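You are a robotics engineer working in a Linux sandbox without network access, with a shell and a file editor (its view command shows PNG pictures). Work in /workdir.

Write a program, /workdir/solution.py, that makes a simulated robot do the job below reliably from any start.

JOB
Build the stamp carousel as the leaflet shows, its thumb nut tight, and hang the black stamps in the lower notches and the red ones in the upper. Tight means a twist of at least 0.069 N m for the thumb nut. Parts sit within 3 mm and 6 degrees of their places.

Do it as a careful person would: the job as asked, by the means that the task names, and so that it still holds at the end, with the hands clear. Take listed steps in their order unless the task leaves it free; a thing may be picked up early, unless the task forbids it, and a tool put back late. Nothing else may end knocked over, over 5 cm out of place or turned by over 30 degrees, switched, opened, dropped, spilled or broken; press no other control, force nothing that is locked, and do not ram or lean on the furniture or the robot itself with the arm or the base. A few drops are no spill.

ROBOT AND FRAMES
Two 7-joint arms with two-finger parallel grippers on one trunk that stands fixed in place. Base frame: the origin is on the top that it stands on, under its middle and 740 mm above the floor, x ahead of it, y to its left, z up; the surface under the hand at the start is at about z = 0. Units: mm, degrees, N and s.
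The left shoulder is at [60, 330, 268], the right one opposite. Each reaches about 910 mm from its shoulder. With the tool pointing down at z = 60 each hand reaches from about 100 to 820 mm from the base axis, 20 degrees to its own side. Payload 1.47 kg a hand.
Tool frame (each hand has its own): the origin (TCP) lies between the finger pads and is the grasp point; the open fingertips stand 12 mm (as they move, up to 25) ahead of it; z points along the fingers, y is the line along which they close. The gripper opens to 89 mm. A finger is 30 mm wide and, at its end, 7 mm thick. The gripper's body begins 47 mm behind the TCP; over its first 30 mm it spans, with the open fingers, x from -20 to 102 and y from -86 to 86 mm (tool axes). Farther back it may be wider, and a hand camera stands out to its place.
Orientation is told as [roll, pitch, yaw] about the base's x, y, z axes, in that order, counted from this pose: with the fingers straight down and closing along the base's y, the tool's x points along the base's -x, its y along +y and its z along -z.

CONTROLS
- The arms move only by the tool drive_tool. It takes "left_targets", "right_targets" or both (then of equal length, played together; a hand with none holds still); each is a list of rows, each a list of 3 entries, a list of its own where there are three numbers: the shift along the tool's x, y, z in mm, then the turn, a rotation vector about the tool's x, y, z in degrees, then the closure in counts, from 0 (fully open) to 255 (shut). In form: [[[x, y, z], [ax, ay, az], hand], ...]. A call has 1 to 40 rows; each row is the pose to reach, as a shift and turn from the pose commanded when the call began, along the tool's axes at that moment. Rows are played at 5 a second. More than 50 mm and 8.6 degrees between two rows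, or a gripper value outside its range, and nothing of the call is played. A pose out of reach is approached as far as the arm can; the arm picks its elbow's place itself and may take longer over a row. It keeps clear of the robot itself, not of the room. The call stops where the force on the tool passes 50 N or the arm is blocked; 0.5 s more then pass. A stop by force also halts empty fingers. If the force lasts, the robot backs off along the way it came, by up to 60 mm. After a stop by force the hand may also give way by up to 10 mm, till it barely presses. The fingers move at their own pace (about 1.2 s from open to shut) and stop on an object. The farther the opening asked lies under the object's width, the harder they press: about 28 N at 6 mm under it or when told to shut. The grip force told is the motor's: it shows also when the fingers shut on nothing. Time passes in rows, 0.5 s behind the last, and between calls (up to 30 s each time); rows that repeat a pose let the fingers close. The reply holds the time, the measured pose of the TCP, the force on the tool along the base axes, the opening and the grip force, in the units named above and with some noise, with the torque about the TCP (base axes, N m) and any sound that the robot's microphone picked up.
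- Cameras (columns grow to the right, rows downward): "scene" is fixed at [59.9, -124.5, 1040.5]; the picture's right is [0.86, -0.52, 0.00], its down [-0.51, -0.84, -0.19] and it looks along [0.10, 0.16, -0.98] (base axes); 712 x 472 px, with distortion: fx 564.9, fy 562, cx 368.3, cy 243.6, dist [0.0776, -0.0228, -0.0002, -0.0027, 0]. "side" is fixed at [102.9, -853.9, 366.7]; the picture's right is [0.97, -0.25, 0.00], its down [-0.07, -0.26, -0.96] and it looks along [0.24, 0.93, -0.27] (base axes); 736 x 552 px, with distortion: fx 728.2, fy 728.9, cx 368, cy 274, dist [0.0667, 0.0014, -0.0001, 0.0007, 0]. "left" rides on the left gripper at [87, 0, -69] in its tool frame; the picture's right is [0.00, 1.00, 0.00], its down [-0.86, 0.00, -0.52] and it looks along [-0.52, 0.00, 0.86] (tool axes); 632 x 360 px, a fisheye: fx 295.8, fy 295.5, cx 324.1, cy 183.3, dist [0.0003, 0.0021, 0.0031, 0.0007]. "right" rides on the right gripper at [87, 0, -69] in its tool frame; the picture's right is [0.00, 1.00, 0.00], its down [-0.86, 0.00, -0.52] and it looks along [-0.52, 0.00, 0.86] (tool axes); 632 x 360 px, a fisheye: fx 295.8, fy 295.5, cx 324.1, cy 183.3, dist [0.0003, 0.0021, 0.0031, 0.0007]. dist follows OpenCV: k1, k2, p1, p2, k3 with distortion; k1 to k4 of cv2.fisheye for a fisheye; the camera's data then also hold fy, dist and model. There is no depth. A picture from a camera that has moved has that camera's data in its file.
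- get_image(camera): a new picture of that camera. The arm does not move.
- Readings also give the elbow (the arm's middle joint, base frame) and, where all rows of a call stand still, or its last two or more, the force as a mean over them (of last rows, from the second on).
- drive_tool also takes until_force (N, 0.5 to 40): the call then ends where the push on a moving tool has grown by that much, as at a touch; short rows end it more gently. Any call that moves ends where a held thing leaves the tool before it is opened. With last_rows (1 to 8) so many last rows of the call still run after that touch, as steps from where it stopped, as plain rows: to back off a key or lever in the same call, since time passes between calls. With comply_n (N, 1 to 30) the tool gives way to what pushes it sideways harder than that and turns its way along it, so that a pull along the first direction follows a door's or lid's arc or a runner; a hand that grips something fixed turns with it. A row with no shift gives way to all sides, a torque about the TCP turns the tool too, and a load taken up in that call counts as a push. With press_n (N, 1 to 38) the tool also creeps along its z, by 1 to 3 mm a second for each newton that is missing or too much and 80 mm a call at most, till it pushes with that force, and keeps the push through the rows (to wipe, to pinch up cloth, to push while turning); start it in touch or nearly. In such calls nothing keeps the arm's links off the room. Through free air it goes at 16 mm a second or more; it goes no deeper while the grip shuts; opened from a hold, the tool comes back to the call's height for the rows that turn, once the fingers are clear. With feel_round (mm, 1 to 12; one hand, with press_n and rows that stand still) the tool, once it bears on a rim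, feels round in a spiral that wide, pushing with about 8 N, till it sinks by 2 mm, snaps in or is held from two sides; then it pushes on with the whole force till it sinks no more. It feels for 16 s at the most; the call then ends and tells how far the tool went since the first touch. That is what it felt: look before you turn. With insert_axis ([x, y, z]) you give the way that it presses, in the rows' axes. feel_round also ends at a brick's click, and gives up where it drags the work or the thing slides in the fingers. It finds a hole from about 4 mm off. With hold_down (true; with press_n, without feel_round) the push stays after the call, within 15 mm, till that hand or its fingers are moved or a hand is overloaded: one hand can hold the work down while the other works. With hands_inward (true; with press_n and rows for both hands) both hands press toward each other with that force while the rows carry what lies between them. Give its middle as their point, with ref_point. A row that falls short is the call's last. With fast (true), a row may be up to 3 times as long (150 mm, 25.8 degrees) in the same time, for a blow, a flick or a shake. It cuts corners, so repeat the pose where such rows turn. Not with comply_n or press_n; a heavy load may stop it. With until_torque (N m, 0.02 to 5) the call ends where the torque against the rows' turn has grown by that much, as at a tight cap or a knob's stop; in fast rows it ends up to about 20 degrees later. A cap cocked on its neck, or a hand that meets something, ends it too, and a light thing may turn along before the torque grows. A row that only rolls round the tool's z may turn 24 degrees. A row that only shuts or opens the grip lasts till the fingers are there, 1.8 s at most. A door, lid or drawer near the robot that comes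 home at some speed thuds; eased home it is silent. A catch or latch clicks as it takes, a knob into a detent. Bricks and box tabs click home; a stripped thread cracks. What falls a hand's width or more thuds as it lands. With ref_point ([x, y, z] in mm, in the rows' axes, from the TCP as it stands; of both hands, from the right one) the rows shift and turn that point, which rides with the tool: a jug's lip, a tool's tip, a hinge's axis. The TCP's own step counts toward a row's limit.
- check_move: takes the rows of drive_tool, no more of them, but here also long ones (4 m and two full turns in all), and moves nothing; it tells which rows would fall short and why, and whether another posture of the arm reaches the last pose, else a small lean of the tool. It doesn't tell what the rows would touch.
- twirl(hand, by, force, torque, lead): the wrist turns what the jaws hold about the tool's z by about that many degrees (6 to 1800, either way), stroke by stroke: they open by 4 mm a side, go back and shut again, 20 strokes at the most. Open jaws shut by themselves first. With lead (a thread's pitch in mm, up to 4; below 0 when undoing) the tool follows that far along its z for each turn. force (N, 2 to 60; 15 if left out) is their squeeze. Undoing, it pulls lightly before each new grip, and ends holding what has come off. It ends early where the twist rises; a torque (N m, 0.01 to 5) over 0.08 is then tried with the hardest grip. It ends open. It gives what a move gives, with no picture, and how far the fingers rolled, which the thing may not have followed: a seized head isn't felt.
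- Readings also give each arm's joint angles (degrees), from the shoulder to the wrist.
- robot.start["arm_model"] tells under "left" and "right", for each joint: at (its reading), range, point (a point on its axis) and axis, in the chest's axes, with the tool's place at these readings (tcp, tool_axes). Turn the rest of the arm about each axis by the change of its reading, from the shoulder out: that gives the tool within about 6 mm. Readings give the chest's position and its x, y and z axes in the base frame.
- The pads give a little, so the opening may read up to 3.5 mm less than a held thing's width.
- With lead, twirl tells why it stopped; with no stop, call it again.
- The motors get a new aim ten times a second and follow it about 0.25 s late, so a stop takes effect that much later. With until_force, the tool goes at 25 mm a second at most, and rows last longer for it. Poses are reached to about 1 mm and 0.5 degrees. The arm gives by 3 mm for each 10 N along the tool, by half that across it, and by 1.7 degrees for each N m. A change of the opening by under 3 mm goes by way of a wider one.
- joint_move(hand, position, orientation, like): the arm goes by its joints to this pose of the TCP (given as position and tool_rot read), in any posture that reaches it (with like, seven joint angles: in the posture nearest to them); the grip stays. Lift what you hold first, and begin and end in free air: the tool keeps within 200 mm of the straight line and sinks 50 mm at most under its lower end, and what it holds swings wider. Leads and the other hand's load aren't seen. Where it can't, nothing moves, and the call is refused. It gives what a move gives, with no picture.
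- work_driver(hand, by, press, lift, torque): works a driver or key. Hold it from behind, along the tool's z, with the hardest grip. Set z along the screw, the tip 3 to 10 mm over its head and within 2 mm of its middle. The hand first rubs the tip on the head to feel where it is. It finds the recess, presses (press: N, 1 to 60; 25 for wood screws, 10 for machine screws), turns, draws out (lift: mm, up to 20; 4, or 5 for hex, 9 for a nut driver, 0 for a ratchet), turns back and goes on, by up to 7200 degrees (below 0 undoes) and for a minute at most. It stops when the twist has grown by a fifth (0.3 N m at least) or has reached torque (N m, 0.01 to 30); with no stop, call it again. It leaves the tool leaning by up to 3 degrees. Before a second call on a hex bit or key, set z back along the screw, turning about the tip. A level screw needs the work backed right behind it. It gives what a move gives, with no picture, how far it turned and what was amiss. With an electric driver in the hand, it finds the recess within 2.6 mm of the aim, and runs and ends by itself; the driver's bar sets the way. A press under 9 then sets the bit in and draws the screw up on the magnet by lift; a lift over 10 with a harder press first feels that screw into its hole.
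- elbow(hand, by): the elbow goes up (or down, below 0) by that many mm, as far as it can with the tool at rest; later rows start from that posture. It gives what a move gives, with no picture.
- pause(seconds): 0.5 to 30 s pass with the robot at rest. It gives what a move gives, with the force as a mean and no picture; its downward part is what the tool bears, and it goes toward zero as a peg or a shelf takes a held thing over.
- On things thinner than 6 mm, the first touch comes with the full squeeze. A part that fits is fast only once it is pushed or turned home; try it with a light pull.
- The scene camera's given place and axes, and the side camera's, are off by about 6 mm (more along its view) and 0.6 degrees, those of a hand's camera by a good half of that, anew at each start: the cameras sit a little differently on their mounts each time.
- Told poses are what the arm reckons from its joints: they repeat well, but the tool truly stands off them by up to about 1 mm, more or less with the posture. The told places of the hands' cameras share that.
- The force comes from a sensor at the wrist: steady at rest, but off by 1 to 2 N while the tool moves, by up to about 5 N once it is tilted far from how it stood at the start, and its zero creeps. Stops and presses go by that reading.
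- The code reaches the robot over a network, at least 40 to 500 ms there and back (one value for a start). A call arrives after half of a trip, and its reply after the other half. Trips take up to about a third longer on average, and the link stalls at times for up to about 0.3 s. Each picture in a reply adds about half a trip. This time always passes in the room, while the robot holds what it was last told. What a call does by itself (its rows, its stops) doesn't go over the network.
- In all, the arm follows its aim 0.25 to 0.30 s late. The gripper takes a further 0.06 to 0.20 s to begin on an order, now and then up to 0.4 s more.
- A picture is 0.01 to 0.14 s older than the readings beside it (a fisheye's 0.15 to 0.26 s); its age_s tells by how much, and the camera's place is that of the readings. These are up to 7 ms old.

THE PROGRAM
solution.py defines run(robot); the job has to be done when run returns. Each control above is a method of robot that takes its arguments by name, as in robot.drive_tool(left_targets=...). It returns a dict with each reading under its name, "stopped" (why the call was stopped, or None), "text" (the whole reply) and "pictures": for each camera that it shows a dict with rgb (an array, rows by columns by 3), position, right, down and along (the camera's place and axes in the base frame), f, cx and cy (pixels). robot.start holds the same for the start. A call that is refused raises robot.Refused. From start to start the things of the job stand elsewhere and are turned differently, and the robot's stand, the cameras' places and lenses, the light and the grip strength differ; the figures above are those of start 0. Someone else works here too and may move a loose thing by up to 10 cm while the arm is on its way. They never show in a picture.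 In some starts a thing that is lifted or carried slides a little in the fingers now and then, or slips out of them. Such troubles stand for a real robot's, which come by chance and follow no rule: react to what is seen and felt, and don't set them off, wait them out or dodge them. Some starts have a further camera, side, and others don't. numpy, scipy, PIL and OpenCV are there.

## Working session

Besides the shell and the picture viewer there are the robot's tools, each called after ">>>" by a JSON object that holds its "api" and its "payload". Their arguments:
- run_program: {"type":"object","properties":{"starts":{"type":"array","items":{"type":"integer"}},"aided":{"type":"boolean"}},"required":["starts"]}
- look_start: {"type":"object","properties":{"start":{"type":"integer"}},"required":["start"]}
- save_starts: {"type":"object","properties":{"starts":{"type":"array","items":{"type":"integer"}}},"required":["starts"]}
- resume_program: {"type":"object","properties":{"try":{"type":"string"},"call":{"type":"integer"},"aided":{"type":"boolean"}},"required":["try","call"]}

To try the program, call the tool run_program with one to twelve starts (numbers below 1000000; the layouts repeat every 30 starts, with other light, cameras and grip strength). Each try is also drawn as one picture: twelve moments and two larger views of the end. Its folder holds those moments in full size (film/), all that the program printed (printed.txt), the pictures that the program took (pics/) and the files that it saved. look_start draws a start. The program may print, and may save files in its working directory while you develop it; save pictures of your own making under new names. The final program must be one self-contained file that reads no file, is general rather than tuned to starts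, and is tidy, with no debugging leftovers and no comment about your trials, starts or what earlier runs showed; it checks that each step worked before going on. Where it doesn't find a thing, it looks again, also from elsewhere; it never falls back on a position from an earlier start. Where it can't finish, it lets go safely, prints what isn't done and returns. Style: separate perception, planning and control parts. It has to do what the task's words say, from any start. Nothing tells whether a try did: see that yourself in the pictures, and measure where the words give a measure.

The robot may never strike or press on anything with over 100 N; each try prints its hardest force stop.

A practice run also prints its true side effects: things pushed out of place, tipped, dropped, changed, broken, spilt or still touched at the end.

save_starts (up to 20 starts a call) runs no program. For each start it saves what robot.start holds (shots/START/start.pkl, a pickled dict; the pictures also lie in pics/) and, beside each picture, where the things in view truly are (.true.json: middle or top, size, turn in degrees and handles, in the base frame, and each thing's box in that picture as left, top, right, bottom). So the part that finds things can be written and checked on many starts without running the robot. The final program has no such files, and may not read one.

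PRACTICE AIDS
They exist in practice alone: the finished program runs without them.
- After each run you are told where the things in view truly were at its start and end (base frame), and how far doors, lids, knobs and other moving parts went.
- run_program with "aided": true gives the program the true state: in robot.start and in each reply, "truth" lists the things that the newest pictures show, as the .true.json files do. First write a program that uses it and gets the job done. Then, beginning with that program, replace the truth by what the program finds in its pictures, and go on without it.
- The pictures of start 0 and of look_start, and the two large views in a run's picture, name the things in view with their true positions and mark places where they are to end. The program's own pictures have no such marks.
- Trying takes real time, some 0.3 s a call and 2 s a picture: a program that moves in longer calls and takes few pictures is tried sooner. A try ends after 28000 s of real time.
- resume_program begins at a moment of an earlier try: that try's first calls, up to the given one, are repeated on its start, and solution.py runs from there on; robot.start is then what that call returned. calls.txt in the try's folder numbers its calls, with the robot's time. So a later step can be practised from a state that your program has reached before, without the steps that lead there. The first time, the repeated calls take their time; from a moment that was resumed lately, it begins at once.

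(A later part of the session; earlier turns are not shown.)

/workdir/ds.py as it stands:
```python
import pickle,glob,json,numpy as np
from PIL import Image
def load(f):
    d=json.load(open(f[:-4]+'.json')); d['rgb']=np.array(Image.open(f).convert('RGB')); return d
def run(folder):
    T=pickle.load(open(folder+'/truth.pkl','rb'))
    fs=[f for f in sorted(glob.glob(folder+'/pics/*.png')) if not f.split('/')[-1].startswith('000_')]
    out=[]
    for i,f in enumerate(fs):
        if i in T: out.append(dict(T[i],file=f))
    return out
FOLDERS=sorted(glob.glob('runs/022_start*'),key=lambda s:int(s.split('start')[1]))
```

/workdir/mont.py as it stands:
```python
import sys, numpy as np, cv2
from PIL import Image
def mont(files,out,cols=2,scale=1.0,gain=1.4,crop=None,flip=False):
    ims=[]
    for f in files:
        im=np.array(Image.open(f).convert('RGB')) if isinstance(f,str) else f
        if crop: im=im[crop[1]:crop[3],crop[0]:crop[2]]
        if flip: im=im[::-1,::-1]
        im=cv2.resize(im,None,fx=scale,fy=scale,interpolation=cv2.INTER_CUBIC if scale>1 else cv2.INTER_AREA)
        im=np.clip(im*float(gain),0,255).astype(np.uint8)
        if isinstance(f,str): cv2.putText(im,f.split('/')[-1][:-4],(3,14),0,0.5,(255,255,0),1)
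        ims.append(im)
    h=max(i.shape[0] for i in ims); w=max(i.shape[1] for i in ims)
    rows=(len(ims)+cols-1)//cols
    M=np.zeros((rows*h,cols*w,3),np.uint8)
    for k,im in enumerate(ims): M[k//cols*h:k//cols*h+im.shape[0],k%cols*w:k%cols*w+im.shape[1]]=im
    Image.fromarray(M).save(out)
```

```bash
cd /workdir && cat src/a_models.py && cat src/d_control.py
```

```text
"""Builds the stamp carousel and hangs its stamps.

Units are mm, degrees and N, in the robot's base frame unless a name says otherwise.
The file has five parts: models, perception, planning, control and the job itself.
"""
import contextlib
import itertools
from dataclasses import dataclass, field, replace

import cv2
import numpy as np
from scipy.ndimage import binary_closing, binary_erosion, binary_opening, distance_transform_edt, label
from scipy.spatial.transform import Rotation

# ======================================================================================
# Models: geometry, the parts and the hand
# ======================================================================================

UP = np.array([0.0, 0.0, 1.0])
DARK, WHITE, RED, WOOD, STEEL, BRASS, GREY = MATERIALS = range(7)
BOARD_TOP = 8.0
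UPRIGHT = 3.0   # a part that leans less than this counts as standing


def norm(v):
    return np.linalg.norm(v, axis=-1)


def unit(v):
    return v / np.maximum(norm(v), 1e-9)[..., None]


def dot(a, b):
    return (a * b).sum(-1)


def wrap(angle, period=360.0):
    return (angle + period / 2) % period - period / 2


def heading(azimuth):
    a = np.radians(azimuth)
    return np.stack([np.cos(a), np.sin(a), 0 * a], -1)


def azimuth_of(v):
    return np.degrees(np.arctan2(v[..., 1], v[..., 0]))


def rotation(vector):
    return Rotation.from_rotvec(vector, degrees=True).as_matrix()


def leaning(azimuth, lean):
    """Axes whose z leans from the vertical toward the azimuth."""
    return rotation(UP * azimuth) @ rotation([0, lean, 0])


class Shape:
    """A part in its own frame: origin in the middle of its underside, z along its axis.

    pieces: convex bodies of revolution, each a material and (radius, height) corners.
    marks: round patches that face up or down, each (material, radius, height, facing);
        with a radius below zero the material lies outside the circle.
    notches: (count, radius of their inner ends), cut into the first piece.
    rests: the ways it can lie besides upright, each (lean of its axis, height of its middle).
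    """
    SPACING = 2.5

    def __init__(self, name, pieces, marks=(), notches=None, rests=()):
        self.name, self.notches, self.rests = name, notches, rests
        self.materials = np.array([material for material, _ in pieces])
        self.bounds = np.array([(max(r for r, _ in corners), corners[0][1], corners[-1][1])
                                for _, corners in pieces], float)
        self.radius, self.height = self.bounds[:, 0].max(), self.bounds[:, 2].max()
        creases, sides, faces = [], [], []
        for index, (material, corners) in enumerate(pieces):
            line = np.array([(0, corners[0][1]), *corners, (0, corners[-1][1])], float)
            steps = np.diff(line, axis=0)
            normals = unit(steps[:, ::-1] * [1, -1])
            faces.append(np.resize(np.c_[normals, dot(normals, line[1:])][1:-1], (3, 3)))
            if notches and index == 0:
                creases += self._notched_rim(*self.bounds[0], material)
                continue
            for k in range(1, len(line) - 1):
                creases += self._ring(*line[k], normals[k - 1], normals[k], material, index)
            for start, step, normal in zip(line[1:-2], steps[1:-1], normals[1:-1]):
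                sides += [[*(start + t * step), *normal, material, index]
                          for t in self._spread(norm(step))]
        for material, radius, height, facing in marks:
            index = abs(self.bounds[:, 2 if facing > 0 else 1] - height).argmin()
            creases += self._ring(radius, height, (0, facing), (0, 0), material, index)
        self.creases, self.sides, self.faces = np.array(creases), np.array(sides), np.array(faces)
        round_about = heading(np.arange(0, 360, 45))
        self.skin = np.vstack([self.creases[::2, :3], *(round_about * r + UP * z for r, z in self.sides[1::3, :2])])

    def _spread(self, length, least=1):
        count = max(least, round(length / self.SPACING))
        return (np.arange(count) + 0.5) / count

    def _ring(self, radius, height, below, above, material, piece):
        """Crease rows: point, tangent, outward way, the two face normals, material, piece."""
        rows = []
        for out in heading(360 * self._spread(2 * np.pi * min(radius, 30), 12)):
            first, second = (out * r + UP * z for r, z in (below, above))
            outward = first + second if any(above) else out
            rows.append([*(out * radius + UP * height), *np.cross(UP, out), *outward,
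                         *first, *second, material, piece])
        return rows

    def _notched_rim(self, radius, bottom, top, material):
        count, inner = self.notches
        mouth = np.degrees(np.arcsin(NOTCH_MOUTH / 2 / radius))
        throat = np.sqrt(radius ** 2 - NOTCH_MOUTH ** 2 / 4) - NOTCH_LEAD
        half = NOTCH_WIDTH / 2
        corners = np.vstack([radius * heading(-mouth), [throat, -half, 0], [inner, -half, 0],
                             [inner, half, 0], [throat, half, 0],
                             radius * heading(np.linspace(mouth, 360 / count - mouth, 11))])
        rows = []
        for k in range(count):
            line = corners @ rotation(UP * 360 * k / count).T
            for start, step in zip(line, np.diff(line, axis=0)):
                out = unit(np.cross(step, UP))
                for t in self._spread(norm(step) * 0.7):
                    for height, face in ((bottom, -UP), (top, UP)):
                        rows.append([*(start + t * step + UP * height), *unit(step),
                                     *out, *face, 0, 0, 0, material, 0])
        return rows

    def outline(self, eye):
        """Outline seen from a point: points, outward normals, materials and pieces."""
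        c = self.creases
        sight = eye - c[:, :3]
        c = c[(dot(c[:, 9:12], sight) > 0) != (dot(c[:, 12:15], sight) > 0)]
        normals = unit(np.cross(c[:, 3:6], eye - c[:, :3]))
        found = [np.c_[c[:, :3], normals * np.sign(dot(normals, c[:, 6:9]))[:, None], c[:, 15:]]]
        r, z, nr, nz = self.sides[:, :4].T
        cosine = (r - nz * (eye[2] - z) / nr) / max(norm(eye[:2]), 1e-6)
        s = self.sides[abs(cosine) < 1]
        for sign in (-1, 1):
            out = heading(azimuth_of(eye) + sign * np.degrees(np.arccos(cosine[abs(cosine) < 1])))
            found.append(np.c_[out * s[:, :1] + UP * s[:, 1:2],
                               out * s[:, 2:3] + UP * s[:, 3:4], s[:, 4:]])
        found = np.vstack(found)
        return found[:, :3], found[:, 3:6], found[:, 6].astype(int), found[:, 7].astype(int)


def stamp_shape(name, colour, base, rest):
    return Shape(name, [(WOOD, [(base - 0.6, 0), (base - 0.1, 11.2), (7, 17)]),
                        (WOOD, [(7, 17), (4.4, 22)]), (WOOD, [(4.4, 22), (4.4, 46)]),
                        (colour, [(11.2, 46), (11.6, 60), (9.4, 63.2), (3.2, 65.3)])],
                 marks=[(BRASS, 3.2, 65.3, 1)], rests=[rest])


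def disc_shape(name, radius, notches):
    return Shape(name, [(WHITE, [(radius, 0), (radius, 3.9)]), (WHITE, [(12, 4), (12, 18)])],
                 marks=[(DARK, 5.1, 18, 1)], notches=notches,
                 rests=[(lean, 9 + radius * np.radians(lean)) for lean in (5, 12, 21)])


NOTCH_WIDTH, NOTCH_MOUTH, NOTCH_LEAD = 11.6, 17.0, 5.0
FOOT = Shape('foot', [(GREY, [(63.6, 1), (63.6, 7.2), (10, 18)]), (STEEL, [(5, 18), (5, 184)]),
                      (STEEL, [(3.3, 184), (3.0, 198.5)])])
SLEEVE = Shape('sleeve', [(STEEL, [(9, 0), (9, 65)])],
               marks=[(DARK, 5.1, 65, 1), (WHITE, -5.1, 65, 1), (STEEL, 9, 65, 1)], rests=[(90, 9)])
LARGE_DISC = disc_shape('large disc', 82.8, (6, 63))
SMALL_DISC = disc_shape('small disc', 50.8, (4, 32))
NUT = Shape('thumb nut', [(DARK, [(9, 0), (9, 20.5)]), (DARK, [(15.3, 20.5), (15.5, 32.3), (13.5, 34.4)])],
            rests=[(74, 14), (180, 17.2)])
BLACK_STAMP = stamp_shape('black stamp', DARK, 18, (97, 15))
RED_STAMP = stamp_shape('red stamp', RED, 13, (91.5, 12.3))
PEG = Shape('peg', [(WOOD, [(5, 0), (5, 13)])])
MAST = Shape('mast', [(DARK, [(49, 0), (49, 88)]), (DARK, [(24, 88), (24, 500)])])
BRACKET = Shape('bracket', [(DARK, [(38, 86), (38, 113)])])
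ARM_BASE = Shape('arm base', [(WHITE, [(66, 0), (66, 12)]), (WHITE, [(48, 12), (48, 150)])])

# The leaflet: what goes on the foot's post, in order, and which stamps hang in which disc.
STACK = [SLEEVE, LARGE_DISC, SLEEVE, SMALL_DISC, NUT]
STAMPS_OF = {LARGE_DISC: BLACK_STAMP, SMALL_DISC: RED_STAMP}
PARTS = {FOOT: 1, LARGE_DISC: 1, SMALL_DISC: 1, RED_STAMP: 4, BLACK_STAMP: 6, NUT: 1, SLEEVE: 2}
FOOT_SEAT, PLATE_TOP, KNOB_BOTTOM, NECK_RADIUS, THREAD_PITCH = 18.0, 4.0, 46.0, 4.8, 1.25


@dataclass(eq=False)
class Thing:
    """A part at a place: its origin and its axes (as columns)."""
    shape: Shape
    origin: np.ndarray
    axes: np.ndarray

    @property
    def axis(self):
        return self.axes[:, 2]

    @property
    def yaw(self):
        return azimuth_of(self.axes[:, 0])

    @property
    def middle(self):
        return self.at(self.shape.height / 2)

    @property
    def lean(self):
        return np.degrees(np.arccos(np.clip(self.axis[2], -1, 1)))

    @property
    def on_end(self):
        return abs(self.lean - 90) > 90 - UPRIGHT

    @property
    def lying(self):
        return abs(self.lean - 90) < 45

    @property
    def skin(self):
        """Points on its edges and sides."""
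        return self.origin + self.shape.skin @ self.axes.T

    def at(self, height):
        return self.origin + self.axis * height

    def local(self, points):
        return (points - self.origin) @ self.axes

    def moved(self, shift, turn=(0, 0, 0)):
        """The same part, shifted and turned about its middle."""
        turn = rotation(turn)
        return Thing(self.shape, self.middle + shift + turn @ (self.origin - self.middle),
                     turn @ self.axes)

    def within(self, origin, axes):
        """The same part, told in another frame."""
        return Thing(self.shape, (self.origin - origin) @ axes, axes.T @ self.axes)

    def carried(self, origin, axes):
        """Where the part is when the frame that it is told in has this place."""
        return Thing(self.shape, origin + axes @ self.origin, axes @ self.axes)

    def become(self, other):
        self.origin, self.axes = other.origin, other.axes


# What stands on the table of the robot itself.
STAND = [Thing(shape, np.array([x, y, 0.0]), np.eye(3))
         for shape, x, y in ((MAST, 0, 0), (BRACKET, 46, 0), (ARM_BASE, 60, 330), (ARM_BASE, 60, -330))]
MAP_STEP = 4.0
MAP = np.mgrid[-100:800:MAP_STEP, -700:700:MAP_STEP, 0:1][..., 0].transpose(1, 2, 0)


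@dataclass
class Board:
    """The wooden board that the parts stand on; its first axis runs along its length."""
    centre: np.ndarray
    axes: np.ndarray
    half: np.ndarray
    verge: np.ndarray = None   # for each point of the map, how far it is outside the bare table

    def off_table(self, points):
        """How far the points lie outside the bare table round the board (below zero: inside)."""
        cells = ((points - MAP[0, 0])[:, :2] / MAP_STEP).round().astype(int)
        return self.verge[tuple(cells.clip(0, np.subtract(self.verge.shape, 1)).T)]

    def beyond(self, points):
        """How far the points lie outside the board's edge (below zero: inside)."""
        return (abs((points - self.centre) @ self.axes)[..., :2] - self.half).max(-1)

    def place(self, along, across=0.0):
        return self.centre + self.axes @ [along, across, 0]

    def grid(self, step, margin=0.0):
        along, across = (np.arange(-h - margin, h + margin + 1e-6, step) for h in self.half)
        flat = np.array([(a, b, 0) for a in along for b in across])
        return self.centre + flat @ self.axes.T


def distance_to(thing, points):
    """Distance of the points from the thing, leaving its notches and bore aside (below zero: inside)."""
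    local = thing.local(points)[..., None, :]
    r, z, (radius, bottom, top) = norm(local[..., :2]), local[..., 2], thing.shape.bounds.T
    out, along = r - radius, np.maximum(bottom - z, z - top)
    distance = np.hypot(np.maximum(out, 0), np.maximum(along, 0)) + np.minimum(np.maximum(out, along), 0)
    for outward, upward, offset in thing.shape.faces.transpose(1, 2, 0):
        distance = np.maximum(distance, r * outward + z * upward - offset)
    return distance.min(-1)


@dataclass
class World:
    """What is known of the table. A notch is a disc's shape and a number."""
    board: Board
    loose: list = field(default_factory=list)
    tower: list = field(default_factory=list)
    hung: dict = field(default_factory=dict)
    pegs: list = field(default_factory=list)
    letdowns: list = field(default_factory=list)   # parts that could not be taken, each with the grasp tried
    put_down: list = field(default_factory=list)   # parts as they have been set aside

    @property
    def post(self):
        return self.tower[0].origin

    @property
    def carousel(self):
        return [*self.tower, *self.hung.values()]

    @property
    def discs(self):
        return {thing.shape: thing for thing in self.tower if thing.shape.notches}

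    @property
    def landmark(self):
        """The part of the carousel that shows best where it stands."""
        return self.discs.get(LARGE_DISC, self.tower[0])

    @property
    def notches(self):
        return [(shape, k) for shape in self.discs for k in range(shape.notches[0])]

    def things(self, *but):
        return [thing for thing in (*self.carousel, *self.loose) if thing not in but]

    def misses(self, thing):
        """The grasps that failed at the part where it now seems to be; None stands for finding no grasp."""
        return [grasp for old, grasp in self.letdowns if old.shape is thing.shape and norm(old.middle - thing.middle) < 15]

    def hopeless(self, thing):
        return thing in self.loose and len(self.misses(thing)) >= 3

    def at_hand(self, shape):
        return [thing for thing in self.loose if thing.shape is shape and not self.hopeless(thing)]

    def missing(self, shape):
        """How many such parts are unaccounted for; one that cannot be taken may have been a mirage."""
        return max(PARTS[shape] - sum(thing.shape is shape and not self.hopeless(thing) for thing in self.things()), 0)

    def move_carousel(self, landmark):
        """Moves the whole carousel so that its landmark comes to the given place."""
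        origin, axes = self.landmark.origin, self.landmark.axes
        for thing in self.carousel:
            thing.become(thing.within(origin, axes).carried(landmark.origin, landmark.axes))

    def next_seat(self, yaw=0.0):
        """The next part of the stack, as it will sit on the post."""
        level = FOOT_SEAT + sum(thing.shape.height for thing in self.tower[1:])
        return Thing(STACK[len(self.tower) - 1], self.post + UP * level, leaning(yaw, 0))

    def seat_in(self, notch):
        """A stamp as it hangs in the notch; its yaw points out of the notch."""
        disc, (count, inner) = self.discs[notch[0]], notch[0].notches
        out = disc.yaw + 360 * notch[1] / count
        origin = disc.at(PLATE_TOP - KNOB_BOTTOM) + heading(out) * (inner + NECK_RADIUS)
        return Thing(STAMPS_OF[disc.shape], origin, leaning(out, 0))


def tool_axes(pose):
    """A pose is x, y, z, azimuth, tilt: the fingers lean by tilt toward the azimuth and close level."""
    ahead, tilt = heading(pose[..., 3]), np.radians(pose[..., 4:])
    y, z = np.cross(UP, ahead), ahead * np.sin(tilt) - UP * np.cos(tilt)
    return np.stack([np.cross(y, z), y, z], -1)


def fingertip(gap):
    return np.interp(gap, [30, 45, 65, 89], [25, 23, 19, 12])


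def finger_hulls(gap):
    """Corners, in the tool's frame, of the convex bodies that hide part of the hand camera's view."""
    pad = [(x, y, z) for x in (-15, 15) for y, z in ((-0.5, 1.5), (9, 1.5), (-0.5, -60), (19, -40))]
    link = [(x, y, z) for x in (-15, 18) for y, z in ((3, -45), (19, -45), (0, -80), (55, -80))]
    return [(np.array(hull) + [0, gap / 2, fingertip(gap)]) * [1, side, 1]
            for hull in (pad, link) for side in (-1, 1)]


def hand_balls(gap):
    """Balls (x, y, z, radius in the tool's frame) that cover the hand with a little to spare."""
    finger = np.array([(-9, 3.5, -6, 6), (0, 3.5, -6, 6), (9, 3.5, -6, 6), (-8, 5, -18, 8), (8, 5, -18, 8),
                       (-6, 8, -32, 11), (6, 8, -32, 11), (0, 14, -50, 19)]) + [0, gap / 2, fingertip(gap), 0]
    half = np.vstack([finger, [(0, 42 + gap / 4, -66, 24), (0, 25, -68, 25), (0, 10, -105, 45), (-42, 8, -94, 24)]])
    middle = [(0, 0, -68, 25), (87, 0, -69, 22), (70, 0, -88, 18), (52, 0, -106, 18),
              (0, 0, -140, 45), (0, 0, -190, 60), (0, 0, -250, 60)]
    return np.vstack([half, half * [1, -1, 1, 1], middle])


class Chain:
    """An arm's joints, from the robot's own description."""

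    def __init__(self, model, chest, sign):
        self.sign, self.readings, self.limits = sign, np.array(model['at']), np.array(model['range'])
        self.points, self.axes = np.array(model['point']) + chest, unit(np.array(model['axis']))
        self.tcp, self.tool = np.array(model['tcp']) + chest, np.array(model['tool_axes']).T

    def azimuth(self, joints):
        """The tool's azimuth, roughly, counting whole turns."""
        return self.sign * (180 - joints[0] + joints[6])

    def forward(self, joints):
        turn, shift, points, axes = np.eye(3), np.zeros(3), [], []
        for point, axis, step in zip(self.points, self.axes, rotation(self.axes * (joints - self.readings)[:, None])):
            points.append(turn @ point + shift)
            axes.append(turn @ axis)
            turn, shift = turn @ step, shift + turn @ (point - step @ point)
        return turn @ self.tcp + shift, turn @ self.tool, np.array(points), np.array(axes)

    def posture(self, pose):
        """Joint angles for the pose with the elbow upright."""
        axes, free = tool_axes(pose), [0, 1, 3, 4, 5, 6]
        first = -self.sign * azimuth_of(pose[:3] - 200 * axes[:, 2] - self.points[0])
        joints = np.array([first, 0, 0, 110, 0, 70, self.sign * pose[3] - 180 + first])
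        for _ in range(40):
            tcp, tool, points, spins = self.forward(joints)
            error = np.r_[(pose[:3] - tcp) / 200, Rotation.from_matrix(axes @ tool.T).as_rotvec()]
            slope = np.vstack([np.cross(spins, tcp - points).T / 200, spins.T])[:, free]
            step = slope.T @ np.linalg.solve(slope @ slope.T + 1e-3 * np.eye(6), error)
            joints[free] += np.degrees(step).clip(-12, 12)
        return joints.clip(*self.limits.T)


# ======================================================================================
# Control: one arm with its gripper, force sensor and camera
# ======================================================================================

class Setback(Exception):
    """A step did not go as planned."""


class Blocked(Setback):
    """The hand did not get where it was sent."""


class Arm:
    """Every move is reckoned from the measured pose, and is checked against it afterwards."""

    def __init__(self, robot, side):
        self.robot, self.side, self.reply = robot, side, robot.start
        self.chain = Chain(robot.start['arm_model'][side], robot.start['chest position'], SIGNS[side])
        self.camera = HandCamera(robot.start['pictures'][side], self.position, self.axes)
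        self.opening, self.held, self.makeshift = 89.0, None, False
        self.trail = [self.pose]   # its last few stops since it came down from free air

    def reading(self, name):
        return np.array(self.reply[f'{self.side}_{name}'], float)

    @property
    def position(self):
        return self.reading('position')

    @property
    def axes(self):
        return Rotation.from_euler('xyz', self.reading('tool_rot'), degrees=True).as_matrix() * [-1, 1, -1]

    @property
    def pose(self):
        _, y, z = self.axes.T
        rough = self.chain.azimuth(self.reading('joint angles'))
        azimuth = rough + wrap(azimuth_of(y) - 90 - rough)
        return np.r_[self.position, azimuth, np.degrees(np.arctan2(z @ heading(azimuth), -z[2]))]

    @property
    def low(self):
        return self.position[2] < SAFE_HEIGHT - 5

    @property
    def gap(self):
        return float(self.reading('finger_gap'))

    @property
    def load(self):
        """The held part in the base frame."""
        return self.held.carried(self.position, self.axes)

    def _targets(self, path=None, still=0):
        closure = int(np.clip(round((88.8 - self.opening) / 0.349), 0, 255))
        rows = [[[0, 0, 0], [0, 0, 0], closure]] * still
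        for pose in () if path is None else path:
            turn = Rotation.from_matrix(self.axes.T @ tool_axes(pose)).as_rotvec(degrees=True)
            rows.append([((pose[:3] - self.position) @ self.axes).tolist(), turn.tolist(), closure])
        return {f'{self.side}_targets': rows}

    def _call(self, control, **arguments):
        """Runs a control and tells whether it was stopped."""
        try:
            self.reply = control(**arguments)
        except self.robot.Refused as refusal:
            raise Setback(f'a move was refused: {refusal}') from None
        earlier = [pose for pose in self.trail[-5:] if norm(pose - self.pose) > 8 and self.low]
        self.trail = [*earlier, self.pose]
        if self.held is not None and ('left the tool' in (self.reply['stopped'] or '') or not self.grips(self.held)):
            name, self.held = self.held.shape.name, None
            raise Setback(f'the {name} slipped out of the fingers')
        return bool(self.reply['stopped'])

    def grips(self, thing):
        return self.gap > 5 if self.makeshift else abs(self.gap - GRIPS[thing.shape].width) < 4

    def _expect(self, pose):
        error = self.pose - pose
        if norm(error[:3]) > 6 or norm(wrap(error[3:])) > 4:
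            raise Blocked(f'the {self.side} hand did not get where it was sent')

    def reaches(self, poses):
        path = spread([self.pose, *poses], 150, 45)
        try:
            return 'every row is in reach' in self.robot.check_move(**self._targets(path[:40]))['text']
        except self.robot.Refused:
            return False

    def move(self, *poses, step=40):
        """Goes through the poses in free air."""
        path = spread([self.pose, *poses], step, 8)
        for part in np.array_split(path, -(-len(path) // 40)):
            self._call(self.robot.drive_tool, **self._targets(part))
            self._expect(part[-1])

    def hop(self, pose):
        """Goes to a high pose by the joints, which brings the elbow back upright."""
        angles = Rotation.from_matrix(tool_axes(pose) * [-1, 1, -1]).as_euler('xyz', degrees=True)
        with contextlib.suppress(Setback):
            self._call(self.robot.joint_move, hand=self.side, position=pose[:3].tolist(),
                       orientation=angles.tolist(), like=self.chain.posture(pose).tolist())
            return True
        with contextlib.suppress(Blocked):
            if self.reaches([pose]):
                self.move(pose)
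                return True
        return False

    def touch(self, pose, force):
        """Goes slowly toward the pose and tells whether something stopped it.

        The sensor errs while the tool moves, so a stop counts only if it comes again at the same place.
        """
        for attempt in range(5):
            before = self.position
            if not self._call(self.robot.drive_tool, **self._targets(spread([self.pose, pose], 10, 4)),
                              until_force=force):
                self._expect(pose)
                return False
            if attempt and norm(self.position - before) < 1.5:
                break
        return True

    def feel_for_hole(self, radius):
        self._call(self.robot.drive_tool, **self._targets(still=3), press_n=4, feel_round=radius,
                   insert_axis=(-UP @ self.axes).tolist())

    def rest(self):
        self._call(self.robot.pause, seconds=0.5)

    def look(self, board):
        self.rest()
        picture = self.robot.get_image(camera=self.side)['pictures'][self.side]
        return self.camera.view(picture, self.position, self.axes, self.gap, board)

    def set_opening(self, opening):
        self.held, self.makeshift = None, False
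        if abs(opening - self.opening) > 1:
            self.opening = opening
            self._call(self.robot.drive_tool, **self._targets(still=3))

    def grasp(self, thing, grasp):
        """Shuts the fingers on the part, which they draw to their middle."""
        self.set_opening(0 if grasp.makeshift else GRIPS[thing.shape].width - 7)
        self.makeshift = grasp.makeshift
        if not self.grips(thing):
            raise Setback(f'the fingers did not find the {thing.shape.name}')
        held = thing.within(self.position, self.axes)
        self.held = held.moved([0, grasp.pad[1] - held.at(grasp.height)[1], 0])

    def twirl(self, degrees, torque):
        """Screws on what is between the fingers and tells whether the twist rose to the torque."""
        self.held = None
        stopped = self._call(self.robot.twirl, hand=self.side, by=degrees, force=15, torque=torque, lead=THREAD_PITCH)
        self.opening = self.gap
        return stopped

    def twist(self, torque):
        """Turns the held nut on in small steps and tells whether it bore the torque twice running.

        It presses down meanwhile, so that the light foot does not turn along.
        """
        self.rest()
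        slack, borne = self.reading('torque')[2], [0.0]
        while len(borne) < 18 and min(borne[-2:]) < torque:
            self._call(self.robot.drive_tool, **self._targets([self.pose - [0, 0, 0, 2.5, 0]] * 4), press_n=8)
            borne.append(self.reading('torque')[2] - slack)
        return min(borne[-2:]) >= torque
```

```bash
cd /workdir && cat tmp/t70.py && cat tmp/ev.sh && cat build.py && cat tmp/fault1.py
```

```text
import sys; sys.path.insert(0,"."); from dev import *
r,key=sys.argv[1],sys.argv[2]
E=replay('runs/'+r); ims=[]
tr=[x for e in E for x in e['truth'] or [] if x['name'].startswith(key)][-1]; p=np.array(tr['centre']); print(tr['centre'],tr['tilt'],tr['yaw'])
last=max(i for i,e in enumerate(E) if 'pick' in e['tag'])
for T in tours(E):
    if T[0]<last: continue
    V=[view_of(E[i]) for i in T]; w=world_of(E[T[0]]); vis=[visible(v,p,10) for v in V]
    c=pose_of(E[T[0]])[0]; print(T,c.round(),vis,'dist',norm((c-p)[:2]).round(),end=' ')
    if any(vis):
        sh=[v for k,v in SH.items() if k in tr['name']][0]
        places=resting_places(w,p,20); 
        best=[]
        for pose in rest_poses(sh,True):
            s,_=match(pose.moved(places[0]),V,shifts=places-places[0],slack=1.2,most=20); best.append((s.max(),pose.moved(places[s.argmax()])))
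        s,g=max(best,key=lambda b:b[0])
        if sh.notches: g=best_yaw(g,V,w.things())
        t,sc=settle(g,V,w.things(),True); print(f'coarse {s:.2f} fine {sc:.2f} credit {credit(t,V,w.things()):.2f}',t.middle.round(),round(t.lean),'ovl',overlaps(g,w.things()+STAND),overlaps(t,w.things()+STAND),end='')
        if norm((c-p)[:2])<260: ims+=[crop(v,p,70,210,[t]) for v,x in zip(V,vis) if x]
    print()
mont(ims[:18],'tmp/o.png',6,gain=1)
#!/bin/bash
# events of a run from the n-th FAULT on
grep -n -E "FAULT|Setback|Neither|Stopping|> choose|> find TAKEN|> truth|Error" runs/$1/log.txt | sed 's/ stamp//; s/Setback: the/SB/; s/ out of the fingers//' | awk -v a=${2:-0} -v b=${3:-999999} -F: '$1>=a && $1<=b' | cut -c1-170
import sys,glob
s=''.join(open(f).read() for f in sorted(glob.glob('/workdir/src/[a-e]_*.py')))
if len(sys.argv)>1:
    s+=open('/workdir/devwrap.py').read()
    for f in sys.argv[2:]: s+='\n'+open(f).read()
open('/workdir/solution.py','w').write(s); compile(s,'solution.py','exec'); print(len(s.split('\n')),'lines')
MOST_STEPS, MOST_SETBACKS = 70, 16
_F={}
def FAULT(P,name,kw):
    arm=P.job.arm
    if not _F:
        seed=int(abs(P.start['left_position'][0]*10+P.start['right_position'][1]*1000))+SEED; rng=np.random.default_rng(seed)
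        _F.update(rng=rng,stack=rng.random()<STACKY,cur=None,last=False,drops=0); print('FAULT mode stack' if _F['stack'] else 'FAULT mode stamps')
    if name!='drive_tool' or arm is None or arm.held is None: return None
    tag=_tag(); rng=_F['rng']
    if tag.endswith('fetch>pick'):
        stamp='stamp' in arm.held.shape.name
        p=(0.12 if stamp else 0.65) if _F['stack'] else (0.65 if stamp else 0)
        go=rng.random()<p and not _F['last'] and _F["drops"]<4; _F['last']=go
        _F['cur']=rng.choice(['travel','travel','travel','end']) if go else None
        return None
    if not _F['cur'] or 'set_down' in tag or 'tighten' in tag: return None
    if not (tag.endswith('travel') if _F['cur']=='travel' else tag.endswith(('slide_home','lower_onto_post'))): return None
    key=[k for k in kw if k.endswith('targets')][0]; rows=kw[key]; k=int(rng.integers(len(rows) if _F['cur']=='travel' else min(len(rows),4))); c=rows[0][2]
    rows=rows+[rows[-1]]*4; rows=rows[:k]+[[a,b,max(c-70,0)] for a,b,_ in rows[k:k+4]]
    _F['cur']=None; _F['drops']+=1
    P.r.drive_tool(**{key:rows[:40]}); r=P.r.drive_tool(**{key:[[[0,0,0],[0,0,0],c]]*3}); print('FAULT drop',arm.held.shape.name,tag,k)
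    return r
SEED=6; STACKY=0.35
```

```bash
cd /workdir && export OMP_NUM_THREADS=1 && cat dev.py | head -120 && time python3 tmp/t70.py 033_start161 small 2>&1 | tail -15; tmp/ev.sh 033_start161 | tail -20
```

```text
import sys,pickle,json,os,glob,time; sys.path.insert(0,'/workdir')
for _f in sorted(glob.glob('/workdir/src/[a-e]_*.py')): exec(compile(open(_f).read(),_f,'exec'))
import ds
from mont import mont
np.set_printoptions(precision=2,suppress=True,linewidth=200)
SH={'foot':FOOT,'sleeve':SLEEVE,'large':LARGE_DISC,'small':SMALL_DISC,'nut':NUT,'black':BLACK_STAMP,'red':RED_STAMP}
def things(T):
    out=[]
    for t in T:
        s=[v for k,v in SH.items() if k in t['name']][0]
        if t['tilt']>3: continue
        out.append(Thing(s,np.array([*t['centre'][:2],t['foot_top_z'][0]],float),leaning(t['yaw'],0)))
    return out
def draw(view,W,scale=2,gain=1.3):
    im=cv2.resize(np.clip(view.rgb*gain,0,255).astype(np.uint8),None,fx=scale,fy=scale,interpolation=cv2.INTER_CUBIC)
    col=[(0,255,0),(255,0,255),(0,255,255),(0,0,255),(255,255,0),(255,255,255),(255,128,0)]
    for t in W:
        P,N,M=visible_outline(t,view,[o for o in W if o is not t])
        for u,m in zip((view.project(P)+.5)*scale-.5,M):
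            if abs(u).max()<5000: cv2.circle(im,tuple((u*16).astype(int)),10,col[m],-1,cv2.LINE_AA,4)
    return im
R0=np.diag([-1.,1.,-1.])
def toolpose(e):
    l=e['last']; s=e['cam']
    return np.array(l[s+'_position'],float),Rotation.from_euler('xyz',l[s+'_tool_rot'],degrees=True).as_matrix()@R0,l[s+'_finger_gap']
_W={}
def woff(e):
    k=(e['file'].split('/pics')[0],e['cam'])
    if k not in _W:
        w=[]
        for x in ds.run(k[0]):
            if x['cam']==k[1]:
                p,R,g=toolpose(x); w.append(np.array(json.load(open(x['file'][:-4]+'.json'))['position'])-p-R@[86.68,0,-69.3])
        _W[k]=np.median(w,0)
    return _W[k]

def finger_corners_old(gap):
    tip = np.interp(gap, [30, 45, 65, 89], [25, 23, 19, 12])
    finger = [(x, gap / 2 + y, tip - z) for x in (-15, 15) for y, z in ((-0.5, -1.5), (9, -1.5), (-0.5, 60), (19, 40))]
    link = [(x, gap / 2 + y, tip - z) for x in (-15, 18) for y, z in ((3, 45), (19, 45), (0, 80), (55, 80))]
    return [np.array(c)*[1,s,1] for c in (finger,link) for s in (-1,1)]
_B={};_C={}
def board_of(folder):
    if folder not in _B: _B[folder]=find_board(View(ds.load(ds.run(folder)[0]['file'])))
    return _B[folder]
def mkview(e,mount=np.zeros(6),bal=True):
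    d=ds.load(e['file']); folder=e['file'].split('/pics')[0]
    if e['cam']!='scene': d['position']=d['position']-woff(e)
    v=View(d); v.shift(mount)
    if e['cam']!='scene':
        p,R,g=toolpose(e)
        for c in finger_corners(g): v.block(p+c@R.T)
    if bal:
        k=folder,e['cam']
        if k not in _C: _C[k]=mkview([x for x in ds.run(folder) if x['cam']==e['cam']][0],bal=False).colour_of(board_of(folder))
        v.balance(_C[k])
    return v
finger_corners=finger_hulls
BYNAME={s.name:s for s in (*PARTS,PEG)}
def unpack(t): return None if t is None else Thing(BYNAME[t[0]],t[1].copy(),t[2].copy())
def replay(folder):
    T=pickle.load(open(folder+'/truth.pkl','rb')); fs=sorted([f for f in glob.glob(folder+'/pics/*.png') if not os.path.basename(f).startswith('000_')],key=lambda f:int(os.path.basename(f).split('_')[0]))
    return [dict(T[i],file=f) for i,f in zip(range(len(T)),fs)]
def world_of(e):
    s=e['state']; return World(Board(*s['board']),[unpack(t) for t in s['loose']],[unpack(t) for t in s['tower']],{(BYNAME[n[0]],n[1]):unpack(t) for n,t in s['hung'].items()},[unpack(t) for t in s['pegs']])
def pose_of(e):
    r=e['state']['arms'][e['cam']]['reply']; s=e['cam']
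    return np.array(r[s+'_position'],float),Rotation.from_euler('xyz',r[s+'_tool_rot'],degrees=True).as_matrix()*[-1,1,-1],r[s+'_finger_gap']
def view_of(e,cal=None):
    a=(cal or e)['state']['arms'][e['cam']]; c=HandCamera.__new__(HandCamera); c.eye,c.axes,c.board_colour=a['eye'],a['axes'],a['white']
    return c.view(ds.load(e['file']),*pose_of(e),Board(*e['state']['board']))
def held_of(e):
    h=unpack(e['state']['arms'][e['cam']]['held']); return h and h.carried(*pose_of(e)[:2])
def truthing(t):
    """thing from truth incl. tilted; lean azimuth guessed from yaw"""
    s=[v for k,v in SH.items() if k in t['name']][0]
    ax=leaning(t['yaw'],t['tilt']); return Thing(s,np.array(t['centre'],float)-ax[:,2]*s.height/2,ax)
def crop(v,p,half=50,size=240,W=(),gain=1.3):
    u=v.project(np.array(p,float)); r=max(12,int(half*v.focal[0]/norm(np.array(p)-v.eye))); sc=size/(2*r)
    M=np.array([[sc,0,size/2-sc*u[0]],[0,sc,size/2-sc*u[1]]]); im=cv2.warpAffine(np.clip(v.rgb*gain,0,255).astype(np.uint8),M,(size,size),flags=cv2.INTER_CUBIC)
    col=[(0,255,0),(255,0,255),(0,255,255),(0,0,255),(255,255,0),(255,255,255),(255,128,0),(0,128,255)]
    for t in W:
        P,N,Mt=visible_outline(t,v,[o for o in W if o is not t])
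        for q,m in zip(v.project(P)@M[:,:2].T+M[:,2],Mt):
            if abs(q).max()<5000: cv2.circle(im,tuple((q*16).astype(int)),10,col[m],-1,cv2.LINE_AA,4)
    return im
def visible(v,p,m=25):
    u=v.project(np.array(p,float)); h,w=v.rgb.shape[:2]
    return m<u[0]<w-m and m<u[1]<h-m and not v.blocked[int(u[1]),int(u[0])] and ((np.array(p)-v.eye)@v.axes)[2]>0
def world_now(E,i):
    """world at image i, with the table mask recomputed by the present code"""
    w=world_of(E[i]); b=w.board; at=(norm(MAP)<130)&(MAP[...,0]>-30); bare=(b.verge<0)|at
    b.verge=MAP_STEP*(distance_transform_edt(~bare)-distance_transform_edt(bare)); return w
def tours(E):
    """groups of consecutive take_stock looks at one centre"""
    out=[]
    for i,e in enumerate(E):
        if e['tag'].endswith('take_stock>looks'):
            p=pose_of(e)[0]
            if out and out[-1][-1]==i-1 and len(out[-1])<3 and (norm(pose_of(E[i-1])[0]-p)<5 or abs(p[2]-190)<5 and abs(pose_of(E[i-1])[0][2]-190)<5): out[-1].append(i)
            else: out.append([i])
    return out
[271.0, 50.0, 100.0] 4 -89.0
[32, 33, 34] [301. -13. 290.] [np.True_, np.True_, np.True_] dist 70.0 coarse 0.71 fine 0.91 credit 1.00 [270.  50.  99.] 4 ovl False True
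[35, 36, 37] [299. 116. 189.] [np.True_, np.True_, np.True_] dist 71.0 coarse 0.42 fine 0.35 credit 0.80 [273.  57. 104.] 0 ovl False False
[38, 39] [ 304. -228.  291.] [np.True_, np.True_] dist 280.0 coarse 0.48 fine 0.86 credit 1.00 [271.  48. 101.] 5 ovl False False
[40, 41, 42] [305.  -8. 290.] [np.True_, np.True_, np.True_] dist 67.0 coarse 0.70 fine 0.89 credit 1.00 [270.  50.  99.] 4 ovl False True
[43, 44, 45] [304. 213. 290.] [np.False_, np.True_, np.True_] dist 166.0 coarse 0.74 fine 0.86 credit 1.00 [270.  50.  99.] 5 ovl False True
[46, 47, 48] [304. 392. 291.] [np.False_, np.True_, np.False_] dist 344.0 coarse 0.77 fine 0.73 credit 1.00 [271.  50. 100.] 7 ovl False False
[49, 50, 51] [474.  -7. 290.] [False, np.True_, np.True_] dist 211.0 coarse 0.59 fine 0.88 credit 1.00 [271.  50. 100.] 5 ovl False True
[52, 53, 54] [134.  -8. 290.] [np.True_, np.False_, np.True_] dist 148.0 coarse 0.68 fine 0.89 credit 1.00 [270.  50.  99.] 4 ovl False True
[55, 56, 57] [474. 252. 290.] [np.True_, False, False] dist 286.0 coarse 0.76 fine 0.90 credit 1.00 [269.  49.  98.] 4 ovl False False
[58, 59] [134. 251. 290.] [np.False_, np.True_] dist 243.0 coarse 0.65 fine 0.52 credit 0.51 [268.  59. 104.] 0 ovl False False
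1:FAULT mode stack
60:  > choose sleeve 390,90,40 lean 0 az 0 az 250 tilt 40 h 47 open 45  way 0,0,40
92:  > choose large disc 335,230,17 lean 0 az 0 az 240 tilt 35 h 12 open 45  way 0,0,40
139:  > choose sleeve 206,289,40 lean 0 az 0 az 235 tilt 40 h 47 open 45  way 0,0,40
172:  > choose small disc 230,115,17 lean 0 az 0 az 255 tilt 5 h 13 open 45  way 0,0,40
191:FAULT drop small disc stack>travel 19
193:SB small disc slipped.
372:  > truth [('large', [300.0, -15.0, 101.0], 4, -90.0), ('small', [271.0, 50.0, 100.0], 4, -89.0)]
373:Stopping: the small disc is lost or cannot be taken.
real	0m9.209s
user	0m9.096s
sys	0m0.112s
```

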